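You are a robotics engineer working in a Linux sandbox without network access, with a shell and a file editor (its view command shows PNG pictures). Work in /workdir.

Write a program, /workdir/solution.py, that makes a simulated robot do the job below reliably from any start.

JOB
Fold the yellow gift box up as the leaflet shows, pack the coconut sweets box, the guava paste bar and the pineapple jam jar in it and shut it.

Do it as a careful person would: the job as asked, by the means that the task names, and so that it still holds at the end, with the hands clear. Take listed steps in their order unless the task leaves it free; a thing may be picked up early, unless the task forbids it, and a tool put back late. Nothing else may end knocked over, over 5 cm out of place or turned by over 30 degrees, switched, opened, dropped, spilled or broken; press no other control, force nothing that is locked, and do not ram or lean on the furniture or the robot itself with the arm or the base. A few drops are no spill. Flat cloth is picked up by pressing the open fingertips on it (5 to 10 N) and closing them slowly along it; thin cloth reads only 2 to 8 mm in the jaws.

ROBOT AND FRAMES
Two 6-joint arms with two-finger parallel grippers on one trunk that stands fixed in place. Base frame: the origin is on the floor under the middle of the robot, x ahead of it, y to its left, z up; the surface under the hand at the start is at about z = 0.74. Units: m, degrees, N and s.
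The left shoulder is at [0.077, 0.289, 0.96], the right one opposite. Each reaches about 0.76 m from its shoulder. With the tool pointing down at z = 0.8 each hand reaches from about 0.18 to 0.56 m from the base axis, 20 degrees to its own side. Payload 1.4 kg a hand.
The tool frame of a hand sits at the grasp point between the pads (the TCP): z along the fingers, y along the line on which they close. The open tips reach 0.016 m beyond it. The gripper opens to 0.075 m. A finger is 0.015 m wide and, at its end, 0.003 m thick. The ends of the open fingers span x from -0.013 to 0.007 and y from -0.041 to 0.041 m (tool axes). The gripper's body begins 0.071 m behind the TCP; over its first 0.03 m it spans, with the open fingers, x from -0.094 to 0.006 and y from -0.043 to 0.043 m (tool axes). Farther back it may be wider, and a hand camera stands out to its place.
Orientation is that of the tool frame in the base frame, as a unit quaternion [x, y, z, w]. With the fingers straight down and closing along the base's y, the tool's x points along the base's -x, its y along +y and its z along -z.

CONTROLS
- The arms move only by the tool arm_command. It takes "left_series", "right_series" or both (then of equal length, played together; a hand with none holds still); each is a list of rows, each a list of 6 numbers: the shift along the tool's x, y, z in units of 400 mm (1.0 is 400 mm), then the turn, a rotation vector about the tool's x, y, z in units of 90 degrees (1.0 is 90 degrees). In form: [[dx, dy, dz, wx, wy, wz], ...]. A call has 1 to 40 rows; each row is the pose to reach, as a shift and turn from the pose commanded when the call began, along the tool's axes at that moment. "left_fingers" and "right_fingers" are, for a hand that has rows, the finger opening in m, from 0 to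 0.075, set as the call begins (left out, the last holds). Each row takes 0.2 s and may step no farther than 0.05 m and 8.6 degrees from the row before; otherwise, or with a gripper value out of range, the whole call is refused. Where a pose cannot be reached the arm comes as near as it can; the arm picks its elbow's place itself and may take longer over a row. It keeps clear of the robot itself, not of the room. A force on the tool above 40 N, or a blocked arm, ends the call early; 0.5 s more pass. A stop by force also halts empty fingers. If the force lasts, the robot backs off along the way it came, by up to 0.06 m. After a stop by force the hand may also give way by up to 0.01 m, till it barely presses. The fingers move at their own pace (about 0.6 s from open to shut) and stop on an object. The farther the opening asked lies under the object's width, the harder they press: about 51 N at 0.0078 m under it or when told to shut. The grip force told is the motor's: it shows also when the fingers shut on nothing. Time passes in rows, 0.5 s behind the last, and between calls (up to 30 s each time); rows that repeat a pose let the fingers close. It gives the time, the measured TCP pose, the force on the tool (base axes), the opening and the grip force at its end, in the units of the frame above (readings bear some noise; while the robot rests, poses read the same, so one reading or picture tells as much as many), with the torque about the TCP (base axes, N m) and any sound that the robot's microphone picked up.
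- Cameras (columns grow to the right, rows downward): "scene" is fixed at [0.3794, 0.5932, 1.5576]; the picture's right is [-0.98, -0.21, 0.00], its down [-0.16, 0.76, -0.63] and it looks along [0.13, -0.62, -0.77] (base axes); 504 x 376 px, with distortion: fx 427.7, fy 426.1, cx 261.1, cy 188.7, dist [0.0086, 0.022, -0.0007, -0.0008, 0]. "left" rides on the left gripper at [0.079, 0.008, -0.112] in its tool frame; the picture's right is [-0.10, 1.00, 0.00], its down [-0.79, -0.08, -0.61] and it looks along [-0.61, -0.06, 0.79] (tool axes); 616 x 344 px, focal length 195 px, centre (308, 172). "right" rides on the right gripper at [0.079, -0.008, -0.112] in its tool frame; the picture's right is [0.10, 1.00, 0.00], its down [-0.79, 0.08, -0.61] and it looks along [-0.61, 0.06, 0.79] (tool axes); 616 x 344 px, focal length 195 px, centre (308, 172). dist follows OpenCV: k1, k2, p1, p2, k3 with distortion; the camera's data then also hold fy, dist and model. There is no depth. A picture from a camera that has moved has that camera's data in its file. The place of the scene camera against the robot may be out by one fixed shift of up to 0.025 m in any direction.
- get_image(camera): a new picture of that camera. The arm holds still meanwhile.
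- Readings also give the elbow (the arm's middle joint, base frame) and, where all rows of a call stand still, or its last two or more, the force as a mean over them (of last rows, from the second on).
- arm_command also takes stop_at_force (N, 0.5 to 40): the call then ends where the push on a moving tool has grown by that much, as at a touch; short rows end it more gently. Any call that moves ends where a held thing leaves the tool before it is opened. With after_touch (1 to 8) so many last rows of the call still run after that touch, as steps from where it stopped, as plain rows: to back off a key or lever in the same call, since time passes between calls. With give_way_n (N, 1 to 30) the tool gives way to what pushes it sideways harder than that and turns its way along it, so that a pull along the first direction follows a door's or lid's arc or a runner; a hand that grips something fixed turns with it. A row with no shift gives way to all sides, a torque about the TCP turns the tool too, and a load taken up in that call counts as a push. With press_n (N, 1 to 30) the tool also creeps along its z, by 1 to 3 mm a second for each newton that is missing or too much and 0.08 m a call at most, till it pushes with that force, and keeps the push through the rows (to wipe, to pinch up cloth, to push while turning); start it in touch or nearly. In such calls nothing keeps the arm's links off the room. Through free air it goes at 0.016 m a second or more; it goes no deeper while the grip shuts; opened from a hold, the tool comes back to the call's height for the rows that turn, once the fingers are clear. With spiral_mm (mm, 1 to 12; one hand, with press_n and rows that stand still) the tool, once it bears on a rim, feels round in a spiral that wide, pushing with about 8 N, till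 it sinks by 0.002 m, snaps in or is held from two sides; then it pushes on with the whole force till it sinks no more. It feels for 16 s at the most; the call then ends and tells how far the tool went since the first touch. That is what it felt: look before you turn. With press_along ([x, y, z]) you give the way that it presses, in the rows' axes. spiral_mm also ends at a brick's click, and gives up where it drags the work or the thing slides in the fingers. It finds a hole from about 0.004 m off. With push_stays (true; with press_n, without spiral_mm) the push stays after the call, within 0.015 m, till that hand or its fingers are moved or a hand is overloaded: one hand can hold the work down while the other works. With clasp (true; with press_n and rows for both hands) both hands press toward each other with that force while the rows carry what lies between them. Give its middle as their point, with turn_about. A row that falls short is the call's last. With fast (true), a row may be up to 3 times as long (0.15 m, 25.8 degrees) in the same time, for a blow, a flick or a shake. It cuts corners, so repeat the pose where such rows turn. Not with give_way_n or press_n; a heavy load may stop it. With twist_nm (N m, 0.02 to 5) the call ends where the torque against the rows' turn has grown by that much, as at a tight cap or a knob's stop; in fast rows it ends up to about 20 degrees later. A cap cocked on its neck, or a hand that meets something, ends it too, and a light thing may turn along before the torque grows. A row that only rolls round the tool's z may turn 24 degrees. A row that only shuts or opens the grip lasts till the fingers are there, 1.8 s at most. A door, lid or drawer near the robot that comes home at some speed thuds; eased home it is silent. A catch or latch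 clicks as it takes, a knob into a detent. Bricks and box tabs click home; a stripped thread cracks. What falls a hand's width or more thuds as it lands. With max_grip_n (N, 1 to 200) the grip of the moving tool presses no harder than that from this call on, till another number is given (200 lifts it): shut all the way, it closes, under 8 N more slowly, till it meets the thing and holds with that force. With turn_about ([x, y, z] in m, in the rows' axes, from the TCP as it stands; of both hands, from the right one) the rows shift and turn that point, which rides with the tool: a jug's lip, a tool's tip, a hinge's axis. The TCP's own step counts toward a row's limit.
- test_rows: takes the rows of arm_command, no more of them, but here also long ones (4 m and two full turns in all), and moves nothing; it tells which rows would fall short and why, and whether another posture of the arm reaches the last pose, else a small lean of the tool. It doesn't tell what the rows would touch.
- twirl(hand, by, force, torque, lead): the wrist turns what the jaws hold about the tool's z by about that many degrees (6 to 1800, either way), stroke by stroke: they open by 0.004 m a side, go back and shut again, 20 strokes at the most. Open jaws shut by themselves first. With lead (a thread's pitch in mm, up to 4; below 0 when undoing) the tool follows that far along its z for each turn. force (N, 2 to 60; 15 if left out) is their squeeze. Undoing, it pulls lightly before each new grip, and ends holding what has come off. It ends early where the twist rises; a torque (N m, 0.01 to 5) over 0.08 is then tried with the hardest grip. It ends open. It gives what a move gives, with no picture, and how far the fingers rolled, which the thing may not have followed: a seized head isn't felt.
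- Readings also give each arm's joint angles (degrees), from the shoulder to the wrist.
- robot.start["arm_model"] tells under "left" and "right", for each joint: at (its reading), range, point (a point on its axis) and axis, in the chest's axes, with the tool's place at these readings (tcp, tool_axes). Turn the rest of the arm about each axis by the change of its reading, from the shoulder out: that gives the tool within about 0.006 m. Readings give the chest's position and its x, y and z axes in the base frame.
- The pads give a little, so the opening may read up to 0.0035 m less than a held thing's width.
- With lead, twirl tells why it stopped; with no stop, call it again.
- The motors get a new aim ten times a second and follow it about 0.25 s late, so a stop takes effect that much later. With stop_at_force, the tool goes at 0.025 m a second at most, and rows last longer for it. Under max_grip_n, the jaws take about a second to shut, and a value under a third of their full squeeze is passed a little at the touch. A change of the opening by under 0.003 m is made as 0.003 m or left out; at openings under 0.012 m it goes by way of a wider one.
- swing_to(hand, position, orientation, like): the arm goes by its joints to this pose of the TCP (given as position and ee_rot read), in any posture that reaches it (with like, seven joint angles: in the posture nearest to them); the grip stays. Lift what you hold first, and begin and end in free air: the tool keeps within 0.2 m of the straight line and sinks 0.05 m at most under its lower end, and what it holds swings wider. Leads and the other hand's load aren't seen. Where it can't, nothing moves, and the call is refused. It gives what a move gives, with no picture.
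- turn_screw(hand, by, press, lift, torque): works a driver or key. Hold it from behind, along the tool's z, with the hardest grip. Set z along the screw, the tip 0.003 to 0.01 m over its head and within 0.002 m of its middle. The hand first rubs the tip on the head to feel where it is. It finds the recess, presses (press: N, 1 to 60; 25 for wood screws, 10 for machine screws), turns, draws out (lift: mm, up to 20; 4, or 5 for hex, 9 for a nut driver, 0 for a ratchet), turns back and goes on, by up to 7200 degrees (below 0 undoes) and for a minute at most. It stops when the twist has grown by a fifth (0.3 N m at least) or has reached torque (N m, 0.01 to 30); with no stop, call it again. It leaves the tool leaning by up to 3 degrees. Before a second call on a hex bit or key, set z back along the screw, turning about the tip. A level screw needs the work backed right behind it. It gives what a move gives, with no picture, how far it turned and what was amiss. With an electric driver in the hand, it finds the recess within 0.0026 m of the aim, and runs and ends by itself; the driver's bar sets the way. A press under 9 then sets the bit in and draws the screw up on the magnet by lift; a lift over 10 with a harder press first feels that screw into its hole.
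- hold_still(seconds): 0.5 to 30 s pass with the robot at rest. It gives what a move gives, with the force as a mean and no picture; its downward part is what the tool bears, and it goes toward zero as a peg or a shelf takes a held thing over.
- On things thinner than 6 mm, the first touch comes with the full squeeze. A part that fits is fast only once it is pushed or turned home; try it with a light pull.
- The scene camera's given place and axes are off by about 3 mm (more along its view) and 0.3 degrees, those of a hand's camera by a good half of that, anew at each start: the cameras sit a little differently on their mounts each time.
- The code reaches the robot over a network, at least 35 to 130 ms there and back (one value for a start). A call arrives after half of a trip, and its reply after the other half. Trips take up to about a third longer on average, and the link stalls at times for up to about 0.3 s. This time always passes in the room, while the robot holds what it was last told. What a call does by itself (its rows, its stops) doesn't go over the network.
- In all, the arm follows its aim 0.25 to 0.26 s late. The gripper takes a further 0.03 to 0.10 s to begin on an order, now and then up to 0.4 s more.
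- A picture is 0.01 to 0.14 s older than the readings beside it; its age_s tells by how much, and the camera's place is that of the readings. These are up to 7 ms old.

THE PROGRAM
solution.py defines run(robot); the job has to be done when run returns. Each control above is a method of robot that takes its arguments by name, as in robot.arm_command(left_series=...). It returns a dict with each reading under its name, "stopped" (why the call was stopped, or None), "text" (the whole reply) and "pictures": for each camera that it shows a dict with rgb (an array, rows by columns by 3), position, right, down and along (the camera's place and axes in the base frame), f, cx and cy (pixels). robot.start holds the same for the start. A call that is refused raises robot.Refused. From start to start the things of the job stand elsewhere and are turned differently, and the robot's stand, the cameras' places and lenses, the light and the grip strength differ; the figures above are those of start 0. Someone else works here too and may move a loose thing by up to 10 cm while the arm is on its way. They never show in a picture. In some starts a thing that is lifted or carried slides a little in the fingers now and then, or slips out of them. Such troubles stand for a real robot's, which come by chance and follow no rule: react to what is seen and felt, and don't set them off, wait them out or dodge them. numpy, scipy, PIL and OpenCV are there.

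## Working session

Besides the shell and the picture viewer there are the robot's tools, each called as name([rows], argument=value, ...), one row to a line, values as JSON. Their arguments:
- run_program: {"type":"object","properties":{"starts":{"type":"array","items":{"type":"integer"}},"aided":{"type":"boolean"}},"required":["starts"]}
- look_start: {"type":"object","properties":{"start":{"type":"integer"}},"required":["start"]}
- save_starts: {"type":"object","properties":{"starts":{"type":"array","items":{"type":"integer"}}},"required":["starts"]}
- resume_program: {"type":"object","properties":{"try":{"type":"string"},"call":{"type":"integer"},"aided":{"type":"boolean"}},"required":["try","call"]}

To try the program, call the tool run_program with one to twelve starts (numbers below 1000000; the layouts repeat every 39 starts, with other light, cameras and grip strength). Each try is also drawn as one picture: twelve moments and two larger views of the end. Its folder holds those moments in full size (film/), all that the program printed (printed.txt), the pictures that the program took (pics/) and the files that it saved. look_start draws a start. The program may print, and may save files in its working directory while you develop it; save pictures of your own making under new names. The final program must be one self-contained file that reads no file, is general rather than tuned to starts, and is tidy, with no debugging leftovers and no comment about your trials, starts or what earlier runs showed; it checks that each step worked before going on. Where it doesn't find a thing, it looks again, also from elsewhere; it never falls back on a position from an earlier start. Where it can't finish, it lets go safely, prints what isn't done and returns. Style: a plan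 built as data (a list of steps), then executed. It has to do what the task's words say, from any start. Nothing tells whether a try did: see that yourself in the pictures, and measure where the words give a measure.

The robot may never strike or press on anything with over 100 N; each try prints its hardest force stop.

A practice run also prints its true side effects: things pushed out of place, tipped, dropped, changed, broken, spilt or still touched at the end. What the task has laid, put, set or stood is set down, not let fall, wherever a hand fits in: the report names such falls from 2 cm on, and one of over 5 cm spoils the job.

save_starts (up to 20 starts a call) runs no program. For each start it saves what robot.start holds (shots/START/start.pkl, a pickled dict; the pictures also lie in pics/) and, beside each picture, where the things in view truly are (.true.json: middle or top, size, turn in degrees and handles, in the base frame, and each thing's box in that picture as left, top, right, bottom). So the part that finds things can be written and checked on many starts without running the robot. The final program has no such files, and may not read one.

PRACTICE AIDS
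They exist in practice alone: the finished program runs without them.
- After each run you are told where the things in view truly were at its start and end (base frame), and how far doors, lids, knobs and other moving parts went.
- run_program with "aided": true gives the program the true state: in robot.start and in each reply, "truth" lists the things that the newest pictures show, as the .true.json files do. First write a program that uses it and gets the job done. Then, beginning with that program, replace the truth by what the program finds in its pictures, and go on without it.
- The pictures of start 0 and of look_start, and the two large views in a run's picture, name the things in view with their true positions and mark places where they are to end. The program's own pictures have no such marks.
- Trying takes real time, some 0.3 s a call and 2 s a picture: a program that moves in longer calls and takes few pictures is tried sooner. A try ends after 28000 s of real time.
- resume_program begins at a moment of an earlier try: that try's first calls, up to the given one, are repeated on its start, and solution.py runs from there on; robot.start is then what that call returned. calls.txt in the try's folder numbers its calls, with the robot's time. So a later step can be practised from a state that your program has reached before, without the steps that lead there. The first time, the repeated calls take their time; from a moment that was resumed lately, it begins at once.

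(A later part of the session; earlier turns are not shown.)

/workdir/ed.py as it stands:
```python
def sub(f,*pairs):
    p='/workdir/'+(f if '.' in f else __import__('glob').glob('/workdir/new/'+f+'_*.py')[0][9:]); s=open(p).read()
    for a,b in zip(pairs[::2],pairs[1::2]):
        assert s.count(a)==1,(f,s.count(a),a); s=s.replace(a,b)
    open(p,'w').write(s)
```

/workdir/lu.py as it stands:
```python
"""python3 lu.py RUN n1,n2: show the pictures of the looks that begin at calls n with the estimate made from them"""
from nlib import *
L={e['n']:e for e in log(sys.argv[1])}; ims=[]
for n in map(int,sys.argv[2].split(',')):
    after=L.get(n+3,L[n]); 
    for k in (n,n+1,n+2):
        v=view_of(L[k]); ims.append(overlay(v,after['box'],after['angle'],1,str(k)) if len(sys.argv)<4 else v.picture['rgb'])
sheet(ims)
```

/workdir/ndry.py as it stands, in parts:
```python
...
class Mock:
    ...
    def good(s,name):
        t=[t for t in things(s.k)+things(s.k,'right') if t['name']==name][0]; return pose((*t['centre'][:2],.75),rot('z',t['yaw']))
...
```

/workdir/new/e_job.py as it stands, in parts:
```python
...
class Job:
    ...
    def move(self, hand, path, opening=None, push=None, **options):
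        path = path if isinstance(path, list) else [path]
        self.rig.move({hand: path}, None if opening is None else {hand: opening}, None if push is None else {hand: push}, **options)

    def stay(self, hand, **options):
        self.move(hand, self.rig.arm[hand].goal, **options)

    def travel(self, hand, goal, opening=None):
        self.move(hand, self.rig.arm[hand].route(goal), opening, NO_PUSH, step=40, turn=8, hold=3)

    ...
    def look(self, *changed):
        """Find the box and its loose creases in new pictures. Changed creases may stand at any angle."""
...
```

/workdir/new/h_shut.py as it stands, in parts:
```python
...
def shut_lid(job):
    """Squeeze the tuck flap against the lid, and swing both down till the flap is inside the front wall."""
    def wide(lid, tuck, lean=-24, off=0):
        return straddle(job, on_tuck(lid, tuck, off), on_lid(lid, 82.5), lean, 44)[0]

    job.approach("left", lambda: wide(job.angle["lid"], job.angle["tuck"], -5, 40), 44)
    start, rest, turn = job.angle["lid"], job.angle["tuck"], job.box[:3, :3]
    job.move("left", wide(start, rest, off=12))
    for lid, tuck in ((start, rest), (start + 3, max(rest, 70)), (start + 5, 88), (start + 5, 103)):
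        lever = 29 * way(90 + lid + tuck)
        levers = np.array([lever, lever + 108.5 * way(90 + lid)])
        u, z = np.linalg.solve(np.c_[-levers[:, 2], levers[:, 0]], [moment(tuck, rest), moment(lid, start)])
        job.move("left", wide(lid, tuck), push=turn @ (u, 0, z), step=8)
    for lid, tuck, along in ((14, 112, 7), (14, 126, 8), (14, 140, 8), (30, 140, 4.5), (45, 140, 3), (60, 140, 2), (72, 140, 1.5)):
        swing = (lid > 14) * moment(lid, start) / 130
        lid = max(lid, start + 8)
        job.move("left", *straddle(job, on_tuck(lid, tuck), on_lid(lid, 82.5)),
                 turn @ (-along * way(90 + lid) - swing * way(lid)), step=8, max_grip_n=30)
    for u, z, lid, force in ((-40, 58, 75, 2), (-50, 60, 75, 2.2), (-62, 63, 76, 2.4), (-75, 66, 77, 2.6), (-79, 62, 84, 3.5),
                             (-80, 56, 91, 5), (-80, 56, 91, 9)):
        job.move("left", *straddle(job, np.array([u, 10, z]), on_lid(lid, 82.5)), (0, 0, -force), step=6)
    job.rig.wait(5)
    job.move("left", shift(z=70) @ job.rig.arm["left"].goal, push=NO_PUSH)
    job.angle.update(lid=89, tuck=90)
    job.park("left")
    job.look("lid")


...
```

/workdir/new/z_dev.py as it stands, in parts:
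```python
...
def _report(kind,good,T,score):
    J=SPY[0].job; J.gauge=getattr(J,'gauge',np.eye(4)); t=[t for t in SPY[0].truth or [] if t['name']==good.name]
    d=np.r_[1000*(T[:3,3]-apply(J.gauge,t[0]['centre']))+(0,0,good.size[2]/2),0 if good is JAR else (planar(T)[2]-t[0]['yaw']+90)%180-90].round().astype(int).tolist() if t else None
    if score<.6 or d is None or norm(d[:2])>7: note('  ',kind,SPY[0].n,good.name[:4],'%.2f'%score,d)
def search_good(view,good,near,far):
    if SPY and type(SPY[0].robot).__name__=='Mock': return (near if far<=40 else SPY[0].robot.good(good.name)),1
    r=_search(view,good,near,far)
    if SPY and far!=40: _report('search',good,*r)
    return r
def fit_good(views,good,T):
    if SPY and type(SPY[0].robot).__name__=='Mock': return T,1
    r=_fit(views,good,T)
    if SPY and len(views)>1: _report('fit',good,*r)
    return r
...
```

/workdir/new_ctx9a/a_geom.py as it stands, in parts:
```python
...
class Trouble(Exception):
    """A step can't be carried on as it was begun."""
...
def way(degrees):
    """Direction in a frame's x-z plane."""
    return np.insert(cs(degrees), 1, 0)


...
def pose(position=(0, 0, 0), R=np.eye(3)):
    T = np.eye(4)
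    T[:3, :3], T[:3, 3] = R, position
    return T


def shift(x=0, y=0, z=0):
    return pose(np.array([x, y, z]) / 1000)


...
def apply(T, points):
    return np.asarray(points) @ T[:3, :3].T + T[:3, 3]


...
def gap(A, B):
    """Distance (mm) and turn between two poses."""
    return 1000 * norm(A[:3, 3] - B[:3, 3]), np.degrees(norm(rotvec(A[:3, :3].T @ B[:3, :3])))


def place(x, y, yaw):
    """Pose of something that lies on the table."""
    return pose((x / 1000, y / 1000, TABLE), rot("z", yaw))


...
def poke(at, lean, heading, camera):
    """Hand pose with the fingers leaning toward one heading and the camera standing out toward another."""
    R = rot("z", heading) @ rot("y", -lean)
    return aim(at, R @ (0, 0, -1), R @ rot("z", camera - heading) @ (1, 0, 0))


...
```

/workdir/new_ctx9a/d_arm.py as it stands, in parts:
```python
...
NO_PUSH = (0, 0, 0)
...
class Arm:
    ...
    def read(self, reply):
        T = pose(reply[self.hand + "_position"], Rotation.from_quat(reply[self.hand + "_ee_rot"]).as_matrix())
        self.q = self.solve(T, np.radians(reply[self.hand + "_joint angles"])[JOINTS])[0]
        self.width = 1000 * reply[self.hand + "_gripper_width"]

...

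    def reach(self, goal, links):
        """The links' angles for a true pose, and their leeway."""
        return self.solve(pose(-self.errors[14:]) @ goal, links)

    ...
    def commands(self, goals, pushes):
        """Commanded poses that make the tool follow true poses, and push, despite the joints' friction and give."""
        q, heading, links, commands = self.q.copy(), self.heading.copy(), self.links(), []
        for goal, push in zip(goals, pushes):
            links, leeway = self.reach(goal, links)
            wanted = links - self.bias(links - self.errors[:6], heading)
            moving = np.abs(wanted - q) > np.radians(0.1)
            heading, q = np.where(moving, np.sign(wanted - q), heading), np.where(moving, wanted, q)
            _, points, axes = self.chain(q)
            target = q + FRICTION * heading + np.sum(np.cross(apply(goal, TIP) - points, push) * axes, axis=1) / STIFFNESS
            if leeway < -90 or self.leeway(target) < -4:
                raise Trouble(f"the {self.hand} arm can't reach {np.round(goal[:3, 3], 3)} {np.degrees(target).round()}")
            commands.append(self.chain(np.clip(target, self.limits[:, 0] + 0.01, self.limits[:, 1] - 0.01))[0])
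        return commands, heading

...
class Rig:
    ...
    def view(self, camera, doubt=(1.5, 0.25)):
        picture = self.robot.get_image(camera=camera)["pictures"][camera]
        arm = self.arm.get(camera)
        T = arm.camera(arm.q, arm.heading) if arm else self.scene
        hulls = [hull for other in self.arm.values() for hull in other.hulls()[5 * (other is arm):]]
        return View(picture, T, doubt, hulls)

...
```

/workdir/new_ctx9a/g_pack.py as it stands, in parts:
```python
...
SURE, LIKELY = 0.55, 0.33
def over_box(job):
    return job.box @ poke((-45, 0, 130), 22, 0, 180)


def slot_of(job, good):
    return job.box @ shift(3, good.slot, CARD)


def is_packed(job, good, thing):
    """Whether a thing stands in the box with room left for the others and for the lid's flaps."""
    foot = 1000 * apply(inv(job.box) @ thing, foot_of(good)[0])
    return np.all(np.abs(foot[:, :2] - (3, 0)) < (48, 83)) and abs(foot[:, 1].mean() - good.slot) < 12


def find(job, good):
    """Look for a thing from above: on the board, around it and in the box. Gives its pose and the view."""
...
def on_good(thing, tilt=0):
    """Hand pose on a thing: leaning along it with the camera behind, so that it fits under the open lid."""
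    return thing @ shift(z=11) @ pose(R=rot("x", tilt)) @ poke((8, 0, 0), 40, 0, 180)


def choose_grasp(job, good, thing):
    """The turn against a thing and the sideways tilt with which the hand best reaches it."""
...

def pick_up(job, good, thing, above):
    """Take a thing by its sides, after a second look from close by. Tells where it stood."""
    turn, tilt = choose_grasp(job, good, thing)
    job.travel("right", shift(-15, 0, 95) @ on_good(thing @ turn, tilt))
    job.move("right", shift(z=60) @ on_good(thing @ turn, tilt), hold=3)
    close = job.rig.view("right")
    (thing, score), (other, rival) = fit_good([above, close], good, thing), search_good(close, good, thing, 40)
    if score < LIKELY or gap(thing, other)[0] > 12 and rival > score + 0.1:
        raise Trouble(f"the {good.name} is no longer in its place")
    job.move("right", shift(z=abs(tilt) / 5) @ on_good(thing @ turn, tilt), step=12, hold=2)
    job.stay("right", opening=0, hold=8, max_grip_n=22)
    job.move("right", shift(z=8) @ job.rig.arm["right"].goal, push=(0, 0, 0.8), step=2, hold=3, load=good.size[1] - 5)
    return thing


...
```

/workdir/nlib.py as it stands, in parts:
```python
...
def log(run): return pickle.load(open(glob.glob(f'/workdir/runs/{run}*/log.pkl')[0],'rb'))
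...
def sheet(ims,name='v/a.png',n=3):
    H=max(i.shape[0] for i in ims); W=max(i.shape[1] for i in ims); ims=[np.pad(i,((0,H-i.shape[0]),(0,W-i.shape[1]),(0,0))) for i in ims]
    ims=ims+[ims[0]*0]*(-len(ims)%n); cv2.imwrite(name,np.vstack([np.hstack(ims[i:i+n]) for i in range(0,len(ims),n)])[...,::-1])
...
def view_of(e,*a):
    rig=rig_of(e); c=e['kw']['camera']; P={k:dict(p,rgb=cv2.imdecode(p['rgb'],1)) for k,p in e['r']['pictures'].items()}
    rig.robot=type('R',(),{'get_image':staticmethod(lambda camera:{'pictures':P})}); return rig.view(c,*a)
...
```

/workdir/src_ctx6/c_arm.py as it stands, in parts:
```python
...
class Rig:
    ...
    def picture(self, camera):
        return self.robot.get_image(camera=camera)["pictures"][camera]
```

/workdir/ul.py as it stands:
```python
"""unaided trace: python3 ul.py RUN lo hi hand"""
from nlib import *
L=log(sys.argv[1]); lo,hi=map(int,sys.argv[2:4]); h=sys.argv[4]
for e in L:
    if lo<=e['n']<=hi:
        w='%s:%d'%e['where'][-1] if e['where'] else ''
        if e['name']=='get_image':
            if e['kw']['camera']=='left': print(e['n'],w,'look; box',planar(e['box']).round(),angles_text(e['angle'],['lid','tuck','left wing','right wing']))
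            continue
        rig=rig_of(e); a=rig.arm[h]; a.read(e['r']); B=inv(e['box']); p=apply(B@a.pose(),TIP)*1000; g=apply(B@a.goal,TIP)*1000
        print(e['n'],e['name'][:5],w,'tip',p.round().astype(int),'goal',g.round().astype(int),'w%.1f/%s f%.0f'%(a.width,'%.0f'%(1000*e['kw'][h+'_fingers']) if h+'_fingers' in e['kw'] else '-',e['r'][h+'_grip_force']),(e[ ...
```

```bash
cd /workdir; python3 - <<'E'
from nlib import *
best=[]
for r in ('087_start200','087_start202','087_start204'):
    L=log(r)
    ims=[(e['n'],e['kw']['camera']) for e in L if e['name']=='get_image'][:24]
L={e['n']:e for e in log('087_start202')}
a=view_of(L[569]).picture['rgb']
s=cv2.imread(glob.glob('runs/087_start201/film/00_0s.png')[0])[...,::-1]
print(s.shape)
sheet([cv2.resize(s[:,:260],None,fx=3,fy=3,interpolation=cv2.INTER_CUBIC)[120:950]],n=1)
E
ls v | head -50 | tr '\n' ' '
```

```text
(400, 640, 3)
a.png blank.png blank_raw.png half.png half_raw.png leaf.png m1.png s0.png top.png 
```

View /workdir/v/a.png

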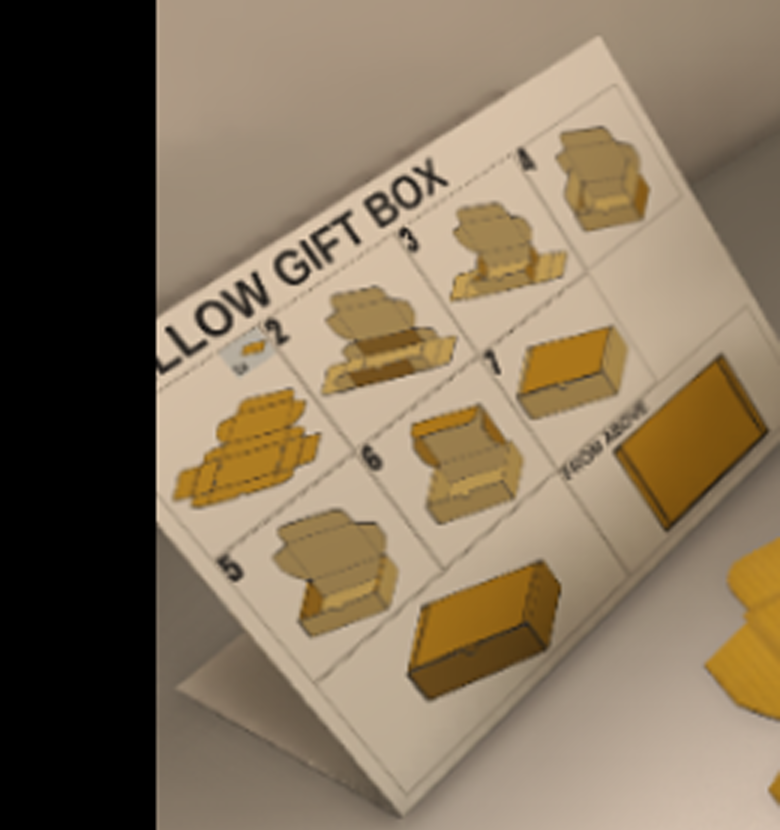

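```bash
cd /workdir; python3 - <<'E'
from ed import sub
sub('h','''                 turn @ (-along * way(90 + lid) - swing * way(lid)), step=8, max_grip_n=30)
''','''                 turn @ (-along * way(90 + lid) - swing * way(lid)), step=8, max_grip_n=30)
        if job.rig.arm["left"].lag() > 22:
            raise Trouble("the lid is caught on its way down")
''')
sub('d','''    def reach(self, goal, links):''','''    def lag(self):
        """How far (mm) the tool has stayed behind its goal."""
        return gap(self.pose(), self.goal)[0]

    def reach(self, goal, links):''',
''' {np.degrees(target).round()}")''','''")''')
s=open('new/g_pack.py').read()
i=s.index('def pick_up')
s=s[:i]+'''def is_held(job, good):
    return abs(job.rig.arm["right"].width - good.size[1]) <= 5


def move_good(job, good, path, **options):
    job.move("right", path, load=good.size[1] - 5, **options)
    if not is_held(job, good):
        raise Trouble(f"the {good.name} is not held in the fingers")


def pick_up(job, good, thing, above):
    """Take a thing by its sides, after a second look from close by, and tell where it stood."""
    turn, tilt = choose_grasp(job, good, thing)
    job.travel("right", shift(-15, 0, 95) @ on_good(thing @ turn, tilt))
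    job.move("right", shift(z=60) @ on_good(thing @ turn, tilt), hold=3)
    close = job.rig.view("right")
    (thing, score), (other, rival) = fit_good([above, close], good, thing), search_good(close, good, thing, 40)
    if score < LIKELY or gap(thing, other)[0] > 12 and rival > score + 0.1:
        raise Trouble(f"the {good.name} is no longer in its place")
    job.move("right", shift(z=abs(tilt) / 5) @ on_good(thing @ turn, tilt), step=12, hold=2)
    job.stay("right", opening=0, hold=8, max_grip_n=22)
    move_good(job, good, shift(z=8) @ job.rig.arm["right"].goal, push=(0, 0, 0.8), step=2, hold=3)
    return thing


def bring_to_slot(job, good, outside):
    """Carry a held thing low to the box, lift it over the right wall and lower it into its place."""
    def carry(*spots, **options):
        move_good(job, good, [on_good(T) for T in spots], **options)

    move_good(job, good, shift(z=37 if outside else 4) @ job.rig.arm["right"].goal, step=15)
    if outside:
        carry(job.box @ shift(-20, -165, 52), hold=3)
        job.look()
        carry(job.box @ shift(-15, -140, 76), job.box @ shift(-12, -52, 76), job.box @ shift(-5, -52, 45), step=18)
        carry(job.box @ shift(0, -52, 18), step=12, hold=0)
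    carry(shift(z=12) @ slot_of(job, good), step=18)
    carry(slot_of(job, good), push=(0, 0, -1), step=6, hold=2)


def set_down(job, good):
    """Lower a thing that is still held until it meets what lies under it."""
    arm = job.rig.arm["right"]
    while is_held(job, good) and arm.lag() < 12:
        job.move("right", shift(z=-6) @ arm.goal, push=NO_PUSH, hold=2)


def pack(job, good):
    """Fetch a thing, set it down in the box and see that it stands in its place."""
    thing = pick_up(job, good, *find(job, good))
    try:
        bring_to_slot(job, good, apply(inv(job.box), thing[:3, 3])[1] < -0.1)
    except Trouble:
        set_down(job, good)
        raise
    job.stay("right", opening=good.size[1] + 8, push=NO_PUSH, hold=2)
    job.move("right", [slot_of(job, good) @ poke(at, 40, 0, 180) for at in ((3, 0, 40), (-20, 0, 90))] + [over_box(job)], step=15, hold=3)
    job.look()
    thing, score = search_good(job.rig.view("right"), good, slot_of(job, good), 30)
    if score < LIKELY or not is_packed(job, good, thing):
        raise Trouble(f"the {good.name} is not in its place in the box")


'''
open('new/g_pack.py','w').write(s)
sub('z',"if score<.6 or d is None or norm(d[:2])>7:","if score<.6 or d and norm(d[:2])>7:")
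E
python3 ndry.py "(13,21,(450,105,15))" 2>&1 | grep -E "^[0-9]|Error|line" | cut -c1-150; ./nmk "last=99"
```

```text
13 pack the coconut sweets box  rows 174 states 510
14 pack the guava paste bar  rows 126 states 574
15 pack the pineapple jam jar  rows 121 states 621
16 turn the box back  rows 74 states 666
17 fold the right wing in  rows 100 states 693
18 fold the left wing in  rows 137 states 730
19 fold the tuck flap  rows 145 states 780
20 shut the lid  rows 162 states 833
21 press the lid home  rows 48 states 894
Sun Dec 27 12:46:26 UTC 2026
```

run_program(starts=[201,206,207,208,209,210,211,212], aided=false)

```text
start 201: the program ran to its end; ended at 774 s after 481 calls; force stops 0; side effects: none; picture: runs/089_start201/film.png
truly, at the start (base frame, m): yellow gift box middle [0.48, 0.069, 0.741], turned -105.0 degrees; coconut sweets box middle [0.566, -0.212, 0.765], turned -77.0 degrees; yellow gift box inside top [0.484, 0.068, 0.743], turned -105.0 degrees; guava paste bar middle [0.483, -0.228, 0.762], turned -77.0 degrees; pineapple jam jar middle [0.402, -0.243, 0.769], turned -80.0 degrees; yellow gift box right front ear middle [0.371, -0.025, 0.741], turned to -0.0 degrees (shut 90.0, open 0.0); yellow gift box front wall middle [0.402, 0.09, 0.741], turned to 0.0 degrees (shut 90.0, open 0.0); yellow gift box right inner wall middle [0.432, -0.106, 0.741], turned to 0.0 degrees (shut 90.0, open 0.0); sweets board middle [0.483, -0.228, 0.745], turned -80.0 degrees; yellow gift box right wall top middle [0.44, -0.079, 0.741], turned to 0.0 degrees (shut 90.0, open 0.0); yellow gift box right outer wall middle [0.447, -0.051, 0.741], turned to -0.0 degrees (shut 90.0, open 0.0); yellow gift box left front ear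 middle [0.434, 0.205, 0.741], turned to -0.0 degrees (shut 90.0, open 0.0); yellow gift box right back ear middle [0.526, -0.068, 0.741], turned to 0.0 degrees (shut 90.0, open 0.0); yellow gift box left outer wall middle [0.513, 0.188, 0.741], turned to -0.0 degrees (shut 90.0, open 0.0); yellow gift box back wall middle [0.56, 0.047, 0.741], turned to -0.0 degrees (shut 90.0, open 0.0); yellow gift box left wall top middle [0.521, 0.216, 0.741], turned to 0.0 degrees (shut 90.0, open 0.0)
truly, at the end (base frame, m): yellow gift box middle [0.467, 0.159, 0.741], turned -80.0 degrees; coconut sweets box middle [0.566, -0.212, 0.765], turned -77.0 degrees; yellow gift box inside top [0.47, 0.16, 0.743], turned -80.0 degrees; guava paste bar middle [0.483, -0.228, 0.762], turned -77.0 degrees; pineapple jam jar middle [0.402, -0.243, 0.769], turned -80.0 degrees; yellow gift box left inner wall middle [0.441, 0.305, 0.808], turned to 1.6 degrees (shut 90.0, open 0.0); yellow gift box left front ear middle [0.401, 0.243, 0.775], turned to 93.2 degrees (shut 90.0, open 0.0); yellow gift box left wall top middle [0.444, 0.29, 0.784], turned to 5.2 degrees (shut 90.0, open 0.0); yellow gift box left lid wing middle [0.506, 0.273, 0.849], turned to 0.3 degrees (shut 90.0, open 0.0); yellow gift box left outer wall middle [0.447, 0.272, 0.761], turned to 50.6 degrees (shut 90.0, open 0.0); sweets board middle [0.483, -0.228, 0.745], turned -80.0 degrees; yellow gift box left back ear middle [0.483, 0.26, 0.767], turned to 86.5 degrees (shut 90.0, open 0.0); yellow gift box tuck flap middle [0.522, 0.169, 0.924], turned to 0.5 degrees (shut 90.0, open 0.0); yellow gift box front wall middle [0.397, 0.147, 0.762], turned to 56.0 degrees (shut 90.0, open 0.0); yellow gift box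 lid middle [0.524, 0.169, 0.847], turned to 5.6 degrees (shut 90.0, open 0.0); yellow gift box right inner wall middle [0.498, -0.019, 0.743], turned to 0.5 degrees (shut 90.0, open 0.0)
truly, parts that move: yellow gift box right front ear turns from 90 (shut) to 0 (open) degrees: -0 at the start, -0 to 154 on the way, 89.6 at the end; yellow gift box front wall turns from 90 (shut) to 0 (open) degrees: 0 at the start, 0 to 96.8 on the way, 56 at the end; yellow gift box right inner wall turns from 90 (shut) to 0 (open) degrees: 0 at the start, 0 to 0.6 on the way, 0.5 at the end; yellow gift box right wall top turns from 90 (shut) to 0 (open) degrees: 0 at the start, 0 to 0.9 on the way, 0.7 at the end; yellow gift box right outer wall turns from 90 (shut) to 0 (open) degrees: -0 at the start, -0.7 to 6.8 on the way, 0.5 at the end; yellow gift box left front ear turns from 90 (shut) to 0 (open) degrees: -0 at the start, -0 to 160.6 on the way, 93.2 at the end; yellow gift box right back ear turns from 90 (shut) to 0 (open) degrees: 0 at the start, -33.5 to 153.3 on the way, 88.6 at the end; yellow gift box left outer wall turns from 90 (shut) to 0 (open) degrees: -0 at the start, -0 to 90.7 on the way, 50.6 at the end
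lock the left wall: the wall sprang back
10 FAIL n337 t551  
lock the left wall: the tabs did not click
10 FAIL n416 t673  
lock the left wall: the tabs did not click
10 FAIL n481 t774

start 206: the program ran to its end; ended at 1012 s after 644 calls; force stops 0; side effects: sweets box on the floor; picture: runs/089_start206/film.png
truly, at the start (base frame, m): yellow gift box middle [0.458, 0.094, 0.741], turned -80.0 degrees; coconut sweets box middle [0.603, -0.145, 0.765], turned -55.0 degrees; yellow gift box inside top [0.462, 0.095, 0.743], turned -80.0 degrees; guava paste bar middle [0.531, -0.19, 0.762], turned -55.0 degrees; pineapple jam jar middle [0.462, -0.234, 0.769], turned -58.0 degrees; yellow gift box front wall middle [0.378, 0.08, 0.741], turned to 0.0 degrees (shut 90.0, open 0.0); yellow gift box left front ear middle [0.358, 0.197, 0.741], turned to -0.0 degrees (shut 90.0, open 0.0); yellow gift box right front ear middle [0.399, -0.038, 0.741], turned to -0.0 degrees (shut 90.0, open 0.0); yellow gift box left outer wall middle [0.436, 0.216, 0.741], turned to -0.0 degrees (shut 90.0, open 0.0); yellow gift box left wall top middle [0.431, 0.244, 0.741], turned to 0.0 degrees (shut 90.0, open 0.0); sweets board middle [0.531, -0.19, 0.745], turned -58.0 degrees; yellow gift box right inner wall middle [0.49, -0.085, 0.741], turned to 0.0 degrees (shut 90.0, open 0.0); yellow gift box right outer wall middle [0.48, -0.028, 0.741], turned to -0.0 degrees (shut 90.0, open 0.0); yellow gift box left inner wall middle [0.426, 0.272, 0.741], turned to 0.0 degrees (shut 90.0, open 0.0); yellow gift box right wall top middle [0.485, -0.057, 0.741], turned to 0.0 degrees (shut 90.0, open 0.0); yellow gift box back wall middle [0.539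, 0.108, 0.741], turned to -0.0 degrees (shut 90.0, open 0.0)
truly, at the end (base frame, m): yellow gift box middle [0.234, 0.363, 0.001], turned -143.0 degrees; sweets board middle [0.531, -0.19, 0.745], turned -58.0 degrees
truly, parts that move: yellow gift box front wall turns from 90 (shut) to 0 (open) degrees: 0 at the start, 0 to 94.8 on the way, 89.8 at the end; yellow gift box left front ear turns from 90 (shut) to 0 (open) degrees: -0 at the start, -0 to 157.7 on the way, 89.5 at the end; yellow gift box right front ear turns from 90 (shut) to 0 (open) degrees: -0 at the start, -0 to 151.4 on the way, 89.5 at the end; yellow gift box left outer wall turns from 90 (shut) to 0 (open) degrees: -0 at the start, -0 to 90.6 on the way, 89.5 at the end; yellow gift box left wall top turns from 90 (shut) to 0 (open) degrees: 0 at the start, 0 to 98.2 on the way, 83.7 at the end; yellow gift box right inner wall turns from 90 (shut) to 0 (open) degrees: 0 at the start, 0 to 103.7 on the way, 85.3 at the end; yellow gift box right outer wall turns from 90 (shut) to 0 (open) degrees: -0 at the start, -0.6 to 90.5 on the way, 89.5 at the end; yellow gift box left inner wall turns from 90 (shut) to 0 (open) degrees: 0 at the start, 0 to 108.7 on the way, 95.4 at the end
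pack the coconut sweets box: the coconut sweets box is no longer in its place
13 FAIL n394 t609  
shut the lid: the lid is caught on its way down
20 FAIL n597 t949  
shut the lid: the lid is caught on its way down
20 FAIL n634 t998  
shut the lid: the box can't be made out
20 FAIL n644 t1011

start 207: the program ran to its end; ended at 971 s after 607 calls; force stops 0; side effects: none; picture: runs/089_start207/film.png
truly, at the start (base frame, m): yellow gift box middle [0.461, 0.097, 0.741], turned -100.0 degrees; coconut sweets box middle [0.585, -0.217, 0.765], turned -87.0 degrees; yellow gift box inside top [0.465, 0.097, 0.743], turned -100.0 degrees; guava paste bar middle [0.5, -0.216, 0.762], turned -87.0 degrees; pineapple jam jar middle [0.418, -0.216, 0.769], turned -90.0 degrees; yellow gift box front wall middle [0.381, 0.112, 0.741], turned to 0.0 degrees (shut 90.0, open 0.0); yellow gift box right front ear middle [0.36, -0.006, 0.741], turned to -0.0 degrees (shut 90.0, open 0.0); yellow gift box left front ear middle [0.403, 0.23, 0.741], turned to -0.0 degrees (shut 90.0, open 0.0); yellow gift box right outer wall middle [0.439, -0.025, 0.741], turned to -0.0 degrees (shut 90.0, open 0.0); yellow gift box right wall top middle [0.434, -0.053, 0.741], turned to 0.0 degrees (shut 90.0, open 0.0); yellow gift box left outer wall middle [0.483, 0.219, 0.741], turned to -0.0 degrees (shut 90.0, open 0.0); yellow gift box right inner wall middle [0.429, -0.081, 0.741], turned to 0.0 degrees (shut 90.0, open 0.0); yellow gift box left wall top middle [0.489, 0.248, 0.741], turned to 0.0 degrees (shut 90.0, open 0.0); yellow gift box back wall middle [0.542, 0.083, 0.741], turned to -0.0 degrees (shut 90.0, open 0.0); yellow gift box left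 inner wall middle [0.494, 0.276, 0.741], turned to 0.0 degrees (shut 90.0, open 0.0); yellow gift box right back ear middle [0.519, -0.035, 0.741], turned to 0.0 degrees (shut 90.0, open 0.0)
truly, at the end (base frame, m): yellow gift box left wall top middle [0.358, 0.194, 0.793], turned to 81.3 degrees (shut 90.0, open 0.0); yellow gift box left outer wall middle [0.356, 0.196, 0.767], turned to 89.5 degrees (shut 90.0, open 0.0); yellow gift box left inner wall middle [0.361, 0.191, 0.768], turned to 97.8 degrees (shut 90.0, open 0.0); yellow gift box left lid wing middle [0.363, 0.188, 0.772], turned to 88.8 degrees (shut 90.0, open 0.0); sweets board middle [0.5, -0.216, 0.745], turned -90.0 degrees; yellow gift box lid middle [0.425, 0.125, 0.79], turned to 91.0 degrees (shut 90.0, open 0.0); yellow gift box back wall middle [0.465, 0.164, 0.767], turned to 91.4 degrees (shut 90.0, open 0.0); yellow gift box tuck flap middle [0.386, 0.088, 0.766], turned to 88.5 degrees (shut 90.0, open 0.0); yellow gift box front wall middle [0.384, 0.086, 0.767], turned to 89.1 degrees (shut 90.0, open 0.0); yellow gift box right wall top middle [0.491, 0.057, 0.793], turned to 80.9 degrees (shut 90.0, open 0.0); yellow gift box right outer wall middle [0.493, 0.055, 0.767], turned to 89.5 degrees (shut 90.0, open 0.0); yellow gift box right lid wing middle [0.485, 0.062, 0.772], turned to 88.8 degrees (shut 90.0, open 0.0); yellow gift box right inner wall middle [0.488, 0.06, 0.769], turned to 98.2 degrees (shut 90.0, open 0.0)
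truly, parts that move: yellow gift box front wall turns from 90 (shut) to 0 (open) degrees: 0 at the start, 0 to 96.1 on the way, 89.1 at the end; yellow gift box right front ear turns from 90 (shut) to 0 (open) degrees: -0 at the start, -0 to 161.1 on the way, 89.5 at the end; yellow gift box left front ear turns from 90 (shut) to 0 (open) degrees: -0 at the start, -0 to 160 on the way, 89.5 at the end; yellow gift box right outer wall turns from 90 (shut) to 0 (open) degrees: -0 at the start, -0.6 to 90.6 on the way, 89.5 at the end; yellow gift box right wall top turns from 90 (shut) to 0 (open) degrees: 0 at the start, 0 to 98.8 on the way, 80.9 at the end; yellow gift box left outer wall turns from 90 (shut) to 0 (open) degrees: -0 at the start, -0 to 90.5 on the way, 89.5 at the end; yellow gift box right inner wall turns from 90 (shut) to 0 (open) degrees: 0 at the start, 0 to 102.1 on the way, 98.2 at the end; yellow gift box left wall top turns from 90 (shut) to 0 (open) degrees: 0 at the start, 0 to 98.2 on the way, 81.3 at the end
END 607 970.0 lid est 103.5

start 208: the program ran to its end; ended at 912 s after 601 calls; force stops 0; side effects: none; picture: runs/089_start208/film.png
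truly, at the start (base frame, m): yellow gift box middle [0.427, 0.156, 0.741], turned -65.0 degrees; coconut sweets box middle [0.594, -0.186, 0.765], turned -81.0 degrees; yellow gift box inside top [0.431, 0.158, 0.743], turned -65.0 degrees; guava paste bar middle [0.51, -0.194, 0.762], turned -81.0 degrees; pineapple jam jar middle [0.428, -0.202, 0.769], turned -84.0 degrees; yellow gift box front wall middle [0.353, 0.122, 0.741], turned to 0.0 degrees (shut 90.0, open 0.0); yellow gift box left front ear middle [0.304, 0.231, 0.741], turned to -0.0 degrees (shut 90.0, open 0.0); sweets board middle [0.51, -0.194, 0.745], turned -84.0 degrees; yellow gift box left outer wall middle [0.376, 0.269, 0.741], turned to -0.0 degrees (shut 90.0, open 0.0); yellow gift box right front ear middle [0.404, 0.014, 0.741], turned to -0.0 degrees (shut 90.0, open 0.0); yellow gift box left wall top middle [0.364, 0.295, 0.741], turned to 0.0 degrees (shut 90.0, open 0.0); yellow gift box left inner wall middle [0.352, 0.321, 0.741], turned to 0.0 degrees (shut 90.0, open 0.0); yellow gift box right outer wall middle [0.479, 0.043, 0.741], turned to -0.0 degrees (shut 90.0, open 0.0); yellow gift box back wall middle [0.502, 0.19, 0.741], turned to -0.0 degrees (shut 90.0, open 0.0); yellow gift box right inner wall middle [0.503, -0.009, 0.741], turned to 0.0 degrees (shut 90.0, open 0.0); yellow gift box right wall top middle [0.491, 0.017, 0.741], turned to 0.0 degrees (shut 90.0, open 0.0)
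truly, at the end (base frame, m): yellow gift box left wall top middle [0.34, 0.19, 0.793], turned to 82.0 degrees (shut 90.0, open 0.0); yellow gift box left outer wall middle [0.337, 0.192, 0.767], turned to 89.5 degrees (shut 90.0, open 0.0); yellow gift box left inner wall middle [0.342, 0.187, 0.768], turned to 97.2 degrees (shut 90.0, open 0.0); sweets board middle [0.51, -0.194, 0.745], turned -84.0 degrees; yellow gift box lid middle [0.407, 0.123, 0.79], turned to 91.0 degrees (shut 90.0, open 0.0); yellow gift box back wall middle [0.446, 0.162, 0.767], turned to 91.4 degrees (shut 90.0, open 0.0); yellow gift box front wall middle [0.366, 0.082, 0.767], turned to 89.1 degrees (shut 90.0, open 0.0); yellow gift box right wall top middle [0.474, 0.055, 0.793], turned to 81.2 degrees (shut 90.0, open 0.0); yellow gift box right outer wall middle [0.476, 0.053, 0.767], turned to 89.5 degrees (shut 90.0, open 0.0); yellow gift box right inner wall middle [0.471, 0.058, 0.769], turned to 97.9 degrees (shut 90.0, open 0.0)
truly, parts that move: yellow gift box front wall turns from 90 (shut) to 0 (open) degrees: 0 at the start, 0 to 95.7 on the way, 89.1 at the end; yellow gift box left front ear turns from 90 (shut) to 0 (open) degrees: -0 at the start, -0 to 159.1 on the way, 89.5 at the end; yellow gift box left outer wall turns from 90 (shut) to 0 (open) degrees: -0 at the start, -0 to 90.5 on the way, 89.5 at the end; yellow gift box right front ear turns from 90 (shut) to 0 (open) degrees: -0 at the start, -0 to 153.3 on the way, 89.5 at the end; yellow gift box left wall top turns from 90 (shut) to 0 (open) degrees: 0 at the start, 0 to 98.6 on the way, 82 at the end; yellow gift box left inner wall turns from 90 (shut) to 0 (open) degrees: 0 at the start,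 0 to 109.8 on the way, 97.2 at the end; yellow gift box right outer wall turns from 90 (shut) to 0 (open) degrees: -0 at the start, -0.4 to 90.5 on the way, 89.5 at the end; yellow gift box back wall turns from 90 (shut) to 0 (open) degrees: -0 at the start, -0.1 to 148 on the way, 91.4 at the end
END 601 911.7 lid est 88.1

start 209: the program ran to its end; ended at 923 s after 607 calls; force stops 0; side effects: none; picture: runs/089_start209/film.png
truly, at the start (base frame, m): yellow gift box middle [0.486, 0.063, 0.741], turned -61.0 degrees; coconut sweets box middle [0.615, -0.253, 0.765], turned -105.0 degrees; yellow gift box inside top [0.49, 0.065, 0.743], turned -61.0 degrees; guava paste bar middle [0.534, -0.227, 0.762], turned -105.0 degrees; pineapple jam jar middle [0.456, -0.202, 0.769], turned -108.0 degrees; yellow gift box left front ear middle [0.358, 0.129, 0.741], turned to -0.0 degrees (shut 90.0, open 0.0); yellow gift box front wall middle [0.415, 0.023, 0.741], turned to 0.0 degrees (shut 90.0, open 0.0); yellow gift box left outer wall middle [0.427, 0.171, 0.741], turned to -0.0 degrees (shut 90.0, open 0.0); yellow gift box left wall top middle [0.413, 0.197, 0.741], turned to 0.0 degrees (shut 90.0, open 0.0); yellow gift box left inner wall middle [0.399, 0.221, 0.741], turned to 0.0 degrees (shut 90.0, open 0.0); yellow gift box right front ear middle [0.473, -0.081, 0.741], turned to -0.0 degrees (shut 90.0, open 0.0); sweets board middle [0.534, -0.227, 0.745], turned -108.0 degrees; yellow gift box left back ear middle [0.5, 0.206, 0.741], turned to 0.0 degrees (shut 90.0, open 0.0); yellow gift box back wall middle [0.558, 0.102, 0.741], turned to -0.0 degrees (shut 90.0, open 0.0); yellow gift box right outer wall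 middle [0.546, -0.046, 0.741], turned to -0.0 degrees (shut 90.0, open 0.0); yellow gift box right inner wall middle [0.574, -0.096, 0.741], turned to 0.0 degrees (shut 90.0, open 0.0)
truly, at the end (base frame, m): yellow gift box left wall top middle [0.351, 0.19, 0.793], turned to 80.6 degrees (shut 90.0, open 0.0); yellow gift box left outer wall middle [0.349, 0.193, 0.767], turned to 89.5 degrees (shut 90.0, open 0.0); yellow gift box left inner wall middle [0.354, 0.188, 0.769], turned to 98.5 degrees (shut 90.0, open 0.0); sweets board middle [0.534, -0.227, 0.745], turned -108.0 degrees; yellow gift box lid middle [0.418, 0.122, 0.79], turned to 91.0 degrees (shut 90.0, open 0.0); yellow gift box back wall middle [0.458, 0.161, 0.767], turned to 91.4 degrees (shut 90.0, open 0.0); yellow gift box front wall middle [0.377, 0.082, 0.767], turned to 89.1 degrees (shut 90.0, open 0.0); yellow gift box right wall top middle [0.484, 0.053, 0.793], turned to 80.7 degrees (shut 90.0, open 0.0); yellow gift box right outer wall middle [0.486, 0.051, 0.767], turned to 89.5 degrees (shut 90.0, open 0.0); yellow gift box right inner wall middle [0.481, 0.056, 0.769], turned to 98.3 degrees (shut 90.0, open 0.0)
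truly, parts that move: yellow gift box left front ear turns from 90 (shut) to 0 (open) degrees: -0 at the start, -0 to 155.9 on the way, 89.5 at the end; yellow gift box front wall turns from 90 (shut) to 0 (open) degrees: 0 at the start, 0 to 96.2 on the way, 89.1 at the end; yellow gift box left outer wall turns from 90 (shut) to 0 (open) degrees: -0 at the start, -0 to 90.5 on the way, 89.5 at the end; yellow gift box left wall top turns from 90 (shut) to 0 (open) degrees: 0 at the start, 0 to 98.7 on the way, 80.6 at the end; yellow gift box left inner wall turns from 90 (shut) to 0 (open) degrees: 0 at the start, 0 to 111.3 on the way, 98.5 at the end; yellow gift box right front ear turns from 90 (shut) to 0 (open) degrees: -0 at the start, -0 to 157.8 on the way, 89.5 at the end; yellow gift box left back ear turns from 90 (shut) to 0 (open) degrees: 0 at the start, -28.9 to 136.1 on the way, 89.5 at the end; yellow gift box back wall turns from 90 (shut) to 0 (open) degrees: -0 at the start, -0.1 to 148.3 on the way, 91.4 at the end
END 607 923.0 lid est 100.9

start 210: the program ran to its end; ended at 929 s after 611 calls; force stops 0; side effects: none; picture: runs/089_start210/film.png
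truly, at the start (base frame, m): yellow gift box middle [0.451, 0.163, 0.741], turned -60.0 degrees; coconut sweets box middle [0.578, -0.219, 0.765], turned -98.0 degrees; yellow gift box inside top [0.455, 0.165, 0.743], turned -60.0 degrees; guava paste bar middle [0.494, -0.202, 0.762], turned -98.0 degrees; pineapple jam jar middle [0.414, -0.186, 0.769], turned -101.0 degrees; yellow gift box front wall middle [0.38, 0.123, 0.741], turned to 0.0 degrees (shut 90.0, open 0.0); yellow gift box left front ear middle [0.322, 0.227, 0.741], turned to -0.0 degrees (shut 90.0, open 0.0); yellow gift box right front ear middle [0.441, 0.02, 0.741], turned to -0.0 degrees (shut 90.0, open 0.0); yellow gift box left outer wall middle [0.389, 0.271, 0.741], turned to -0.0 degrees (shut 90.0, open 0.0); sweets board middle [0.494, -0.202, 0.745], turned -101.0 degrees; yellow gift box left wall top middle [0.375, 0.296, 0.741], turned to 0.0 degrees (shut 90.0, open 0.0); yellow gift box left inner wall middle [0.361, 0.32, 0.741], turned to 0.0 degrees (shut 90.0, open 0.0); yellow gift box right outer wall middle [0.513, 0.056, 0.741], turned to -0.0 degrees (shut 90.0, open 0.0); yellow gift box back wall middle [0.522, 0.204, 0.741], turned to -0.0 degrees (shut 90.0, open 0.0); yellow gift box right wall top middle [0.527, 0.031, 0.741], turned to 0.0 degrees (shut 90.0, open 0.0); yellow gift box right inner wall middle [0.541, 0.006, 0.741], turned to 0.0 degrees (shut 90.0, open 0.0)
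truly, at the end (base frame, m): yellow gift box left wall top middle [0.357, 0.193, 0.793], turned to 81.0 degrees (shut 90.0, open 0.0); yellow gift box left outer wall middle [0.355, 0.195, 0.767], turned to 89.5 degrees (shut 90.0, open 0.0); yellow gift box left inner wall middle [0.359, 0.19, 0.769], turned to 98.1 degrees (shut 90.0, open 0.0); yellow gift box left lid wing middle [0.362, 0.187, 0.772], turned to 88.8 degrees (shut 90.0, open 0.0); sweets board middle [0.494, -0.202, 0.745], turned -101.0 degrees; yellow gift box lid middle [0.422, 0.124, 0.79], turned to 91.1 degrees (shut 90.0, open 0.0); yellow gift box front wall middle [0.381, 0.085, 0.767], turned to 89.2 degrees (shut 90.0, open 0.0); yellow gift box right wall top middle [0.487, 0.054, 0.793], turned to 80.2 degrees (shut 90.0, open 0.0); yellow gift box right outer wall middle [0.49, 0.052, 0.767], turned to 89.5 degrees (shut 90.0, open 0.0); yellow gift box right lid wing middle [0.482, 0.06, 0.772], turned to 88.8 degrees (shut 90.0, open 0.0); yellow gift box right inner wall middle [0.485, 0.057, 0.769], turned to 98.8 degrees (shut 90.0, open 0.0)
truly, parts that move: yellow gift box front wall turns from 90 (shut) to 0 (open) degrees: 0 at the start, 0 to 95.5 on the way, 89.2 at the end; yellow gift box left front ear turns from 90 (shut) to 0 (open) degrees: -0 at the start, -0 to 158 on the way, 89.5 at the end; yellow gift box right front ear turns from 90 (shut) to 0 (open) degrees: -0 at the start, -0 to 156 on the way, 89.5 at the end; yellow gift box left outer wall turns from 90 (shut) to 0 (open) degrees: -0 at the start, -0 to 90.5 on the way, 89.5 at the end; yellow gift box left wall top turns from 90 (shut) to 0 (open) degrees: 0 at the start, 0 to 99.1 on the way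, 81 at the end; yellow gift box left inner wall turns from 90 (shut) to 0 (open) degrees: 0 at the start, 0 to 111 on the way, 98.1 at the end; yellow gift box right outer wall turns from 90 (shut) to 0 (open) degrees: -0 at the start, -0.8 to 90.5 on the way, 89.5 at the end; yellow gift box back wall turns from 90 (shut) to 0 (open) degrees: -0 at the start, -0.2 to 146.6 on the way, 91.3 at the end
END 611 929.1 lid est 99.8

start 211: the program ran to its end; ended at 1049 s after 643 calls; force stops 0; side effects: none; picture: runs/089_start211/film.png
truly, at the start (base frame, m): yellow gift box middle [0.446, 0.136, 0.741], turned -96.0 degrees; coconut sweets box middle [0.603, -0.176, 0.765], turned -56.0 degrees; yellow gift box inside top [0.45, 0.135, 0.743], turned -96.0 degrees; guava paste bar middle [0.531, -0.22, 0.762], turned -56.0 degrees; pineapple jam jar middle [0.461, -0.263, 0.769], turned -59.0 degrees; yellow gift box right inner wall middle [0.426, -0.044, 0.741], turned to 0.0 degrees (shut 90.0, open 0.0); yellow gift box front wall middle [0.365, 0.145, 0.741], turned to 0.0 degrees (shut 90.0, open 0.0); yellow gift box right wall top middle [0.43, -0.016, 0.741], turned to 0.0 degrees (shut 90.0, open 0.0); yellow gift box right front ear middle [0.353, 0.026, 0.741], turned to -0.0 degrees (shut 90.0, open 0.0); sweets board middle [0.531, -0.22, 0.745], turned -59.0 degrees; yellow gift box right outer wall middle [0.433, 0.012, 0.741], turned to -0.0 degrees (shut 90.0, open 0.0); yellow gift box left front ear middle [0.379, 0.263, 0.741], turned to -0.0 degrees (shut 90.0, open 0.0); yellow gift box right back ear middle [0.513, 0.008, 0.741], turned to 0.0 degrees (shut 90.0, open 0.0); yellow gift box left outer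 wall middle [0.459, 0.259, 0.741], turned to -0.0 degrees (shut 90.0, open 0.0); yellow gift box back wall middle [0.528, 0.127, 0.741], turned to -0.0 degrees (shut 90.0, open 0.0); yellow gift box left wall top middle [0.463, 0.288, 0.741], turned to 0.0 degrees (shut 90.0, open 0.0)
truly, at the end (base frame, m): yellow gift box left wall top middle [0.355, 0.195, 0.793], turned to 82.6 degrees (shut 90.0, open 0.0); yellow gift box left outer wall middle [0.353, 0.198, 0.767], turned to 89.5 degrees (shut 90.0, open 0.0); yellow gift box left inner wall middle [0.358, 0.193, 0.768], turned to 96.5 degrees (shut 90.0, open 0.0); yellow gift box left lid wing middle [0.361, 0.19, 0.772], turned to 88.8 degrees (shut 90.0, open 0.0); sweets board middle [0.531, -0.22, 0.745], turned -59.0 degrees; yellow gift box lid middle [0.421, 0.127, 0.79], turned to 91.0 degrees (shut 90.0, open 0.0); yellow gift box back wall middle [0.462, 0.165, 0.767], turned to 91.4 degrees (shut 90.0, open 0.0); yellow gift box front wall middle [0.38, 0.087, 0.767], turned to 89.1 degrees (shut 90.0, open 0.0); yellow gift box right wall top middle [0.487, 0.058, 0.793], turned to 80.5 degrees (shut 90.0, open 0.0); yellow gift box right outer wall middle [0.489, 0.055, 0.767], turned to 89.5 degrees (shut 90.0, open 0.0); yellow gift box right inner wall middle [0.484, 0.06, 0.769], turned to 98.6 degrees (shut 90.0, open 0.0)
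truly, parts that move: yellow gift box right inner wall turns from 90 (shut) to 0 (open) degrees: 0 at the start, 0 to 103.2 on the way, 98.6 at the end; yellow gift box front wall turns from 90 (shut) to 0 (open) degrees: 0 at the start, 0 to 96.1 on the way, 89.1 at the end; yellow gift box right wall top turns from 90 (shut) to 0 (open) degrees: 0 at the start, -0.1 to 98.8 on the way, 80.5 at the end; yellow gift box right front ear turns from 90 (shut) to 0 (open) degrees: -0 at the start, -0 to 158 on the way, 89.5 at the end; yellow gift box right outer wall turns from 90 (shut) to 0 (open) degrees: -0 at the start, -0.5 to 90.6 on the way, 89.5 at the end; yellow gift box left front ear turns from 90 (shut) to 0 (open) degrees: -0 at the start, -0 to 158.1 on the way, 89.5 at the end; yellow gift box right back ear turns from 90 (shut) to 0 (open) degrees: 0 at the start, -28.8 to 156.7 on the way, 89.5 at the end; yellow gift box left outer wall turns from 90 (shut) to 0 (open) degrees: -0 at the start, -0 to 90.5 on the way, 89.5 at the end
pack the guava paste bar: the move was stopped: stopped in row 21 (right hand): the held thing left the tool; the commanded pose is now the measured one
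14 FAIL n430 t696  
pack the pineapple jam jar: the move was stopped: stopped in row 13 (right hand): the held thing left the tool; the commanded pose is now the measured one
15 FAIL n470 t767  
END 643 1048.9 lid est 104.1

start 212: the program ran to its end; ended at 986 s after 627 calls; force stops 0; side effects: none; picture: runs/089_start212/film.png
truly, at the start (base frame, m): yellow gift box middle [0.416, 0.129, 0.741], turned -75.0 degrees; coconut sweets box middle [0.608, -0.208, 0.765], turned -94.0 degrees; yellow gift box inside top [0.419, 0.13, 0.743], turned -75.0 degrees; guava paste bar middle [0.524, -0.198, 0.762], turned -94.0 degrees; pineapple jam jar middle [0.442, -0.187, 0.769], turned -97.0 degrees; yellow gift box front wall middle [0.337, 0.107, 0.741], turned to 0.0 degrees (shut 90.0, open 0.0); yellow gift box left front ear middle [0.306, 0.222, 0.741], turned to -0.0 degrees (shut 90.0, open 0.0); yellow gift box left outer wall middle [0.383, 0.248, 0.741], turned to -0.0 degrees (shut 90.0, open 0.0); yellow gift box left wall top middle [0.375, 0.276, 0.741], turned to 0.0 degrees (shut 90.0, open 0.0); yellow gift box left inner wall middle [0.368, 0.303, 0.741], turned to 0.0 degrees (shut 90.0, open 0.0); yellow gift box back wall middle [0.495, 0.15, 0.741], turned to -0.0 degrees (shut 90.0, open 0.0); yellow gift box left back ear middle [0.462, 0.265, 0.741], turned to 0.0 degrees (shut 90.0, open 0.0); yellow gift box right front ear middle [0.369, -0.008, 0.741], turned to -0.0 degrees (shut 90.0, open 0.0); yellow gift box right outer wall middle [0.448, 0.009, 0.741], turned to -0.0 degrees (shut 90.0, open 0.0); yellow gift box right wall top middle [0.456, -0.019, 0.741], turned to 0.0 degrees (shut 90.0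, open 0.0); yellow gift box lid middle [0.572, 0.172, 0.741], turned to -0.0 degrees (shut 90.0, open 0.0)
truly, at the end (base frame, m): yellow gift box left wall top middle [0.353, 0.192, 0.793], turned to 82.6 degrees (shut 90.0, open 0.0); yellow gift box left outer wall middle [0.35, 0.194, 0.767], turned to 89.5 degrees (shut 90.0, open 0.0); yellow gift box left inner wall middle [0.355, 0.189, 0.768], turned to 96.5 degrees (shut 90.0, open 0.0); sweets board middle [0.524, -0.198, 0.745], turned -97.0 degrees; yellow gift box lid middle [0.419, 0.124, 0.79], turned to 91.0 degrees (shut 90.0, open 0.0); yellow gift box front wall middle [0.378, 0.084, 0.767], turned to 89.1 degrees (shut 90.0, open 0.0); yellow gift box right wall top middle [0.486, 0.055, 0.793], turned to 80.4 degrees (shut 90.0, open 0.0); yellow gift box right outer wall middle [0.488, 0.053, 0.767], turned to 89.5 degrees (shut 90.0, open 0.0); yellow gift box right lid wing middle [0.48, 0.061, 0.772], turned to 88.8 degrees (shut 90.0, open 0.0); yellow gift box right inner wall middle [0.483, 0.058, 0.769], turned to 98.6 degrees (shut 90.0, open 0.0)
truly, parts that move: yellow gift box front wall turns from 90 (shut) to 0 (open) degrees: 0 at the start, 0 to 94.9 on the way, 89.1 at the end; yellow gift box left front ear turns from 90 (shut) to 0 (open) degrees: -0 at the start, -0 to 159 on the way, 89.5 at the end; yellow gift box left outer wall turns from 90 (shut) to 0 (open) degrees: -0 at the start, -0 to 90.5 on the way, 89.5 at the end; yellow gift box left wall top turns from 90 (shut) to 0 (open) degrees: 0 at the start, 0 to 99.3 on the way, 82.6 at the end; yellow gift box left inner wall turns from 90 (shut) to 0 (open) degrees: 0 at the start, 0 to 108.8 on the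 way, 96.5 at the end; yellow gift box back wall turns from 90 (shut) to 0 (open) degrees: -0 at the start, -0 to 148.9 on the way, 91.4 at the end; yellow gift box left back ear turns from 90 (shut) to 0 (open) degrees: 0 at the start, -31.6 to 146.1 on the way, 89.5 at the end; yellow gift box right front ear turns from 90 (shut) to 0 (open) degrees: -0 at the start, -0 to 153.6 on the way, 89.5 at the end
fold the tuck flap: the tuck crease stands at only 36 degrees
END 627 985.2 lid est 99.5
```

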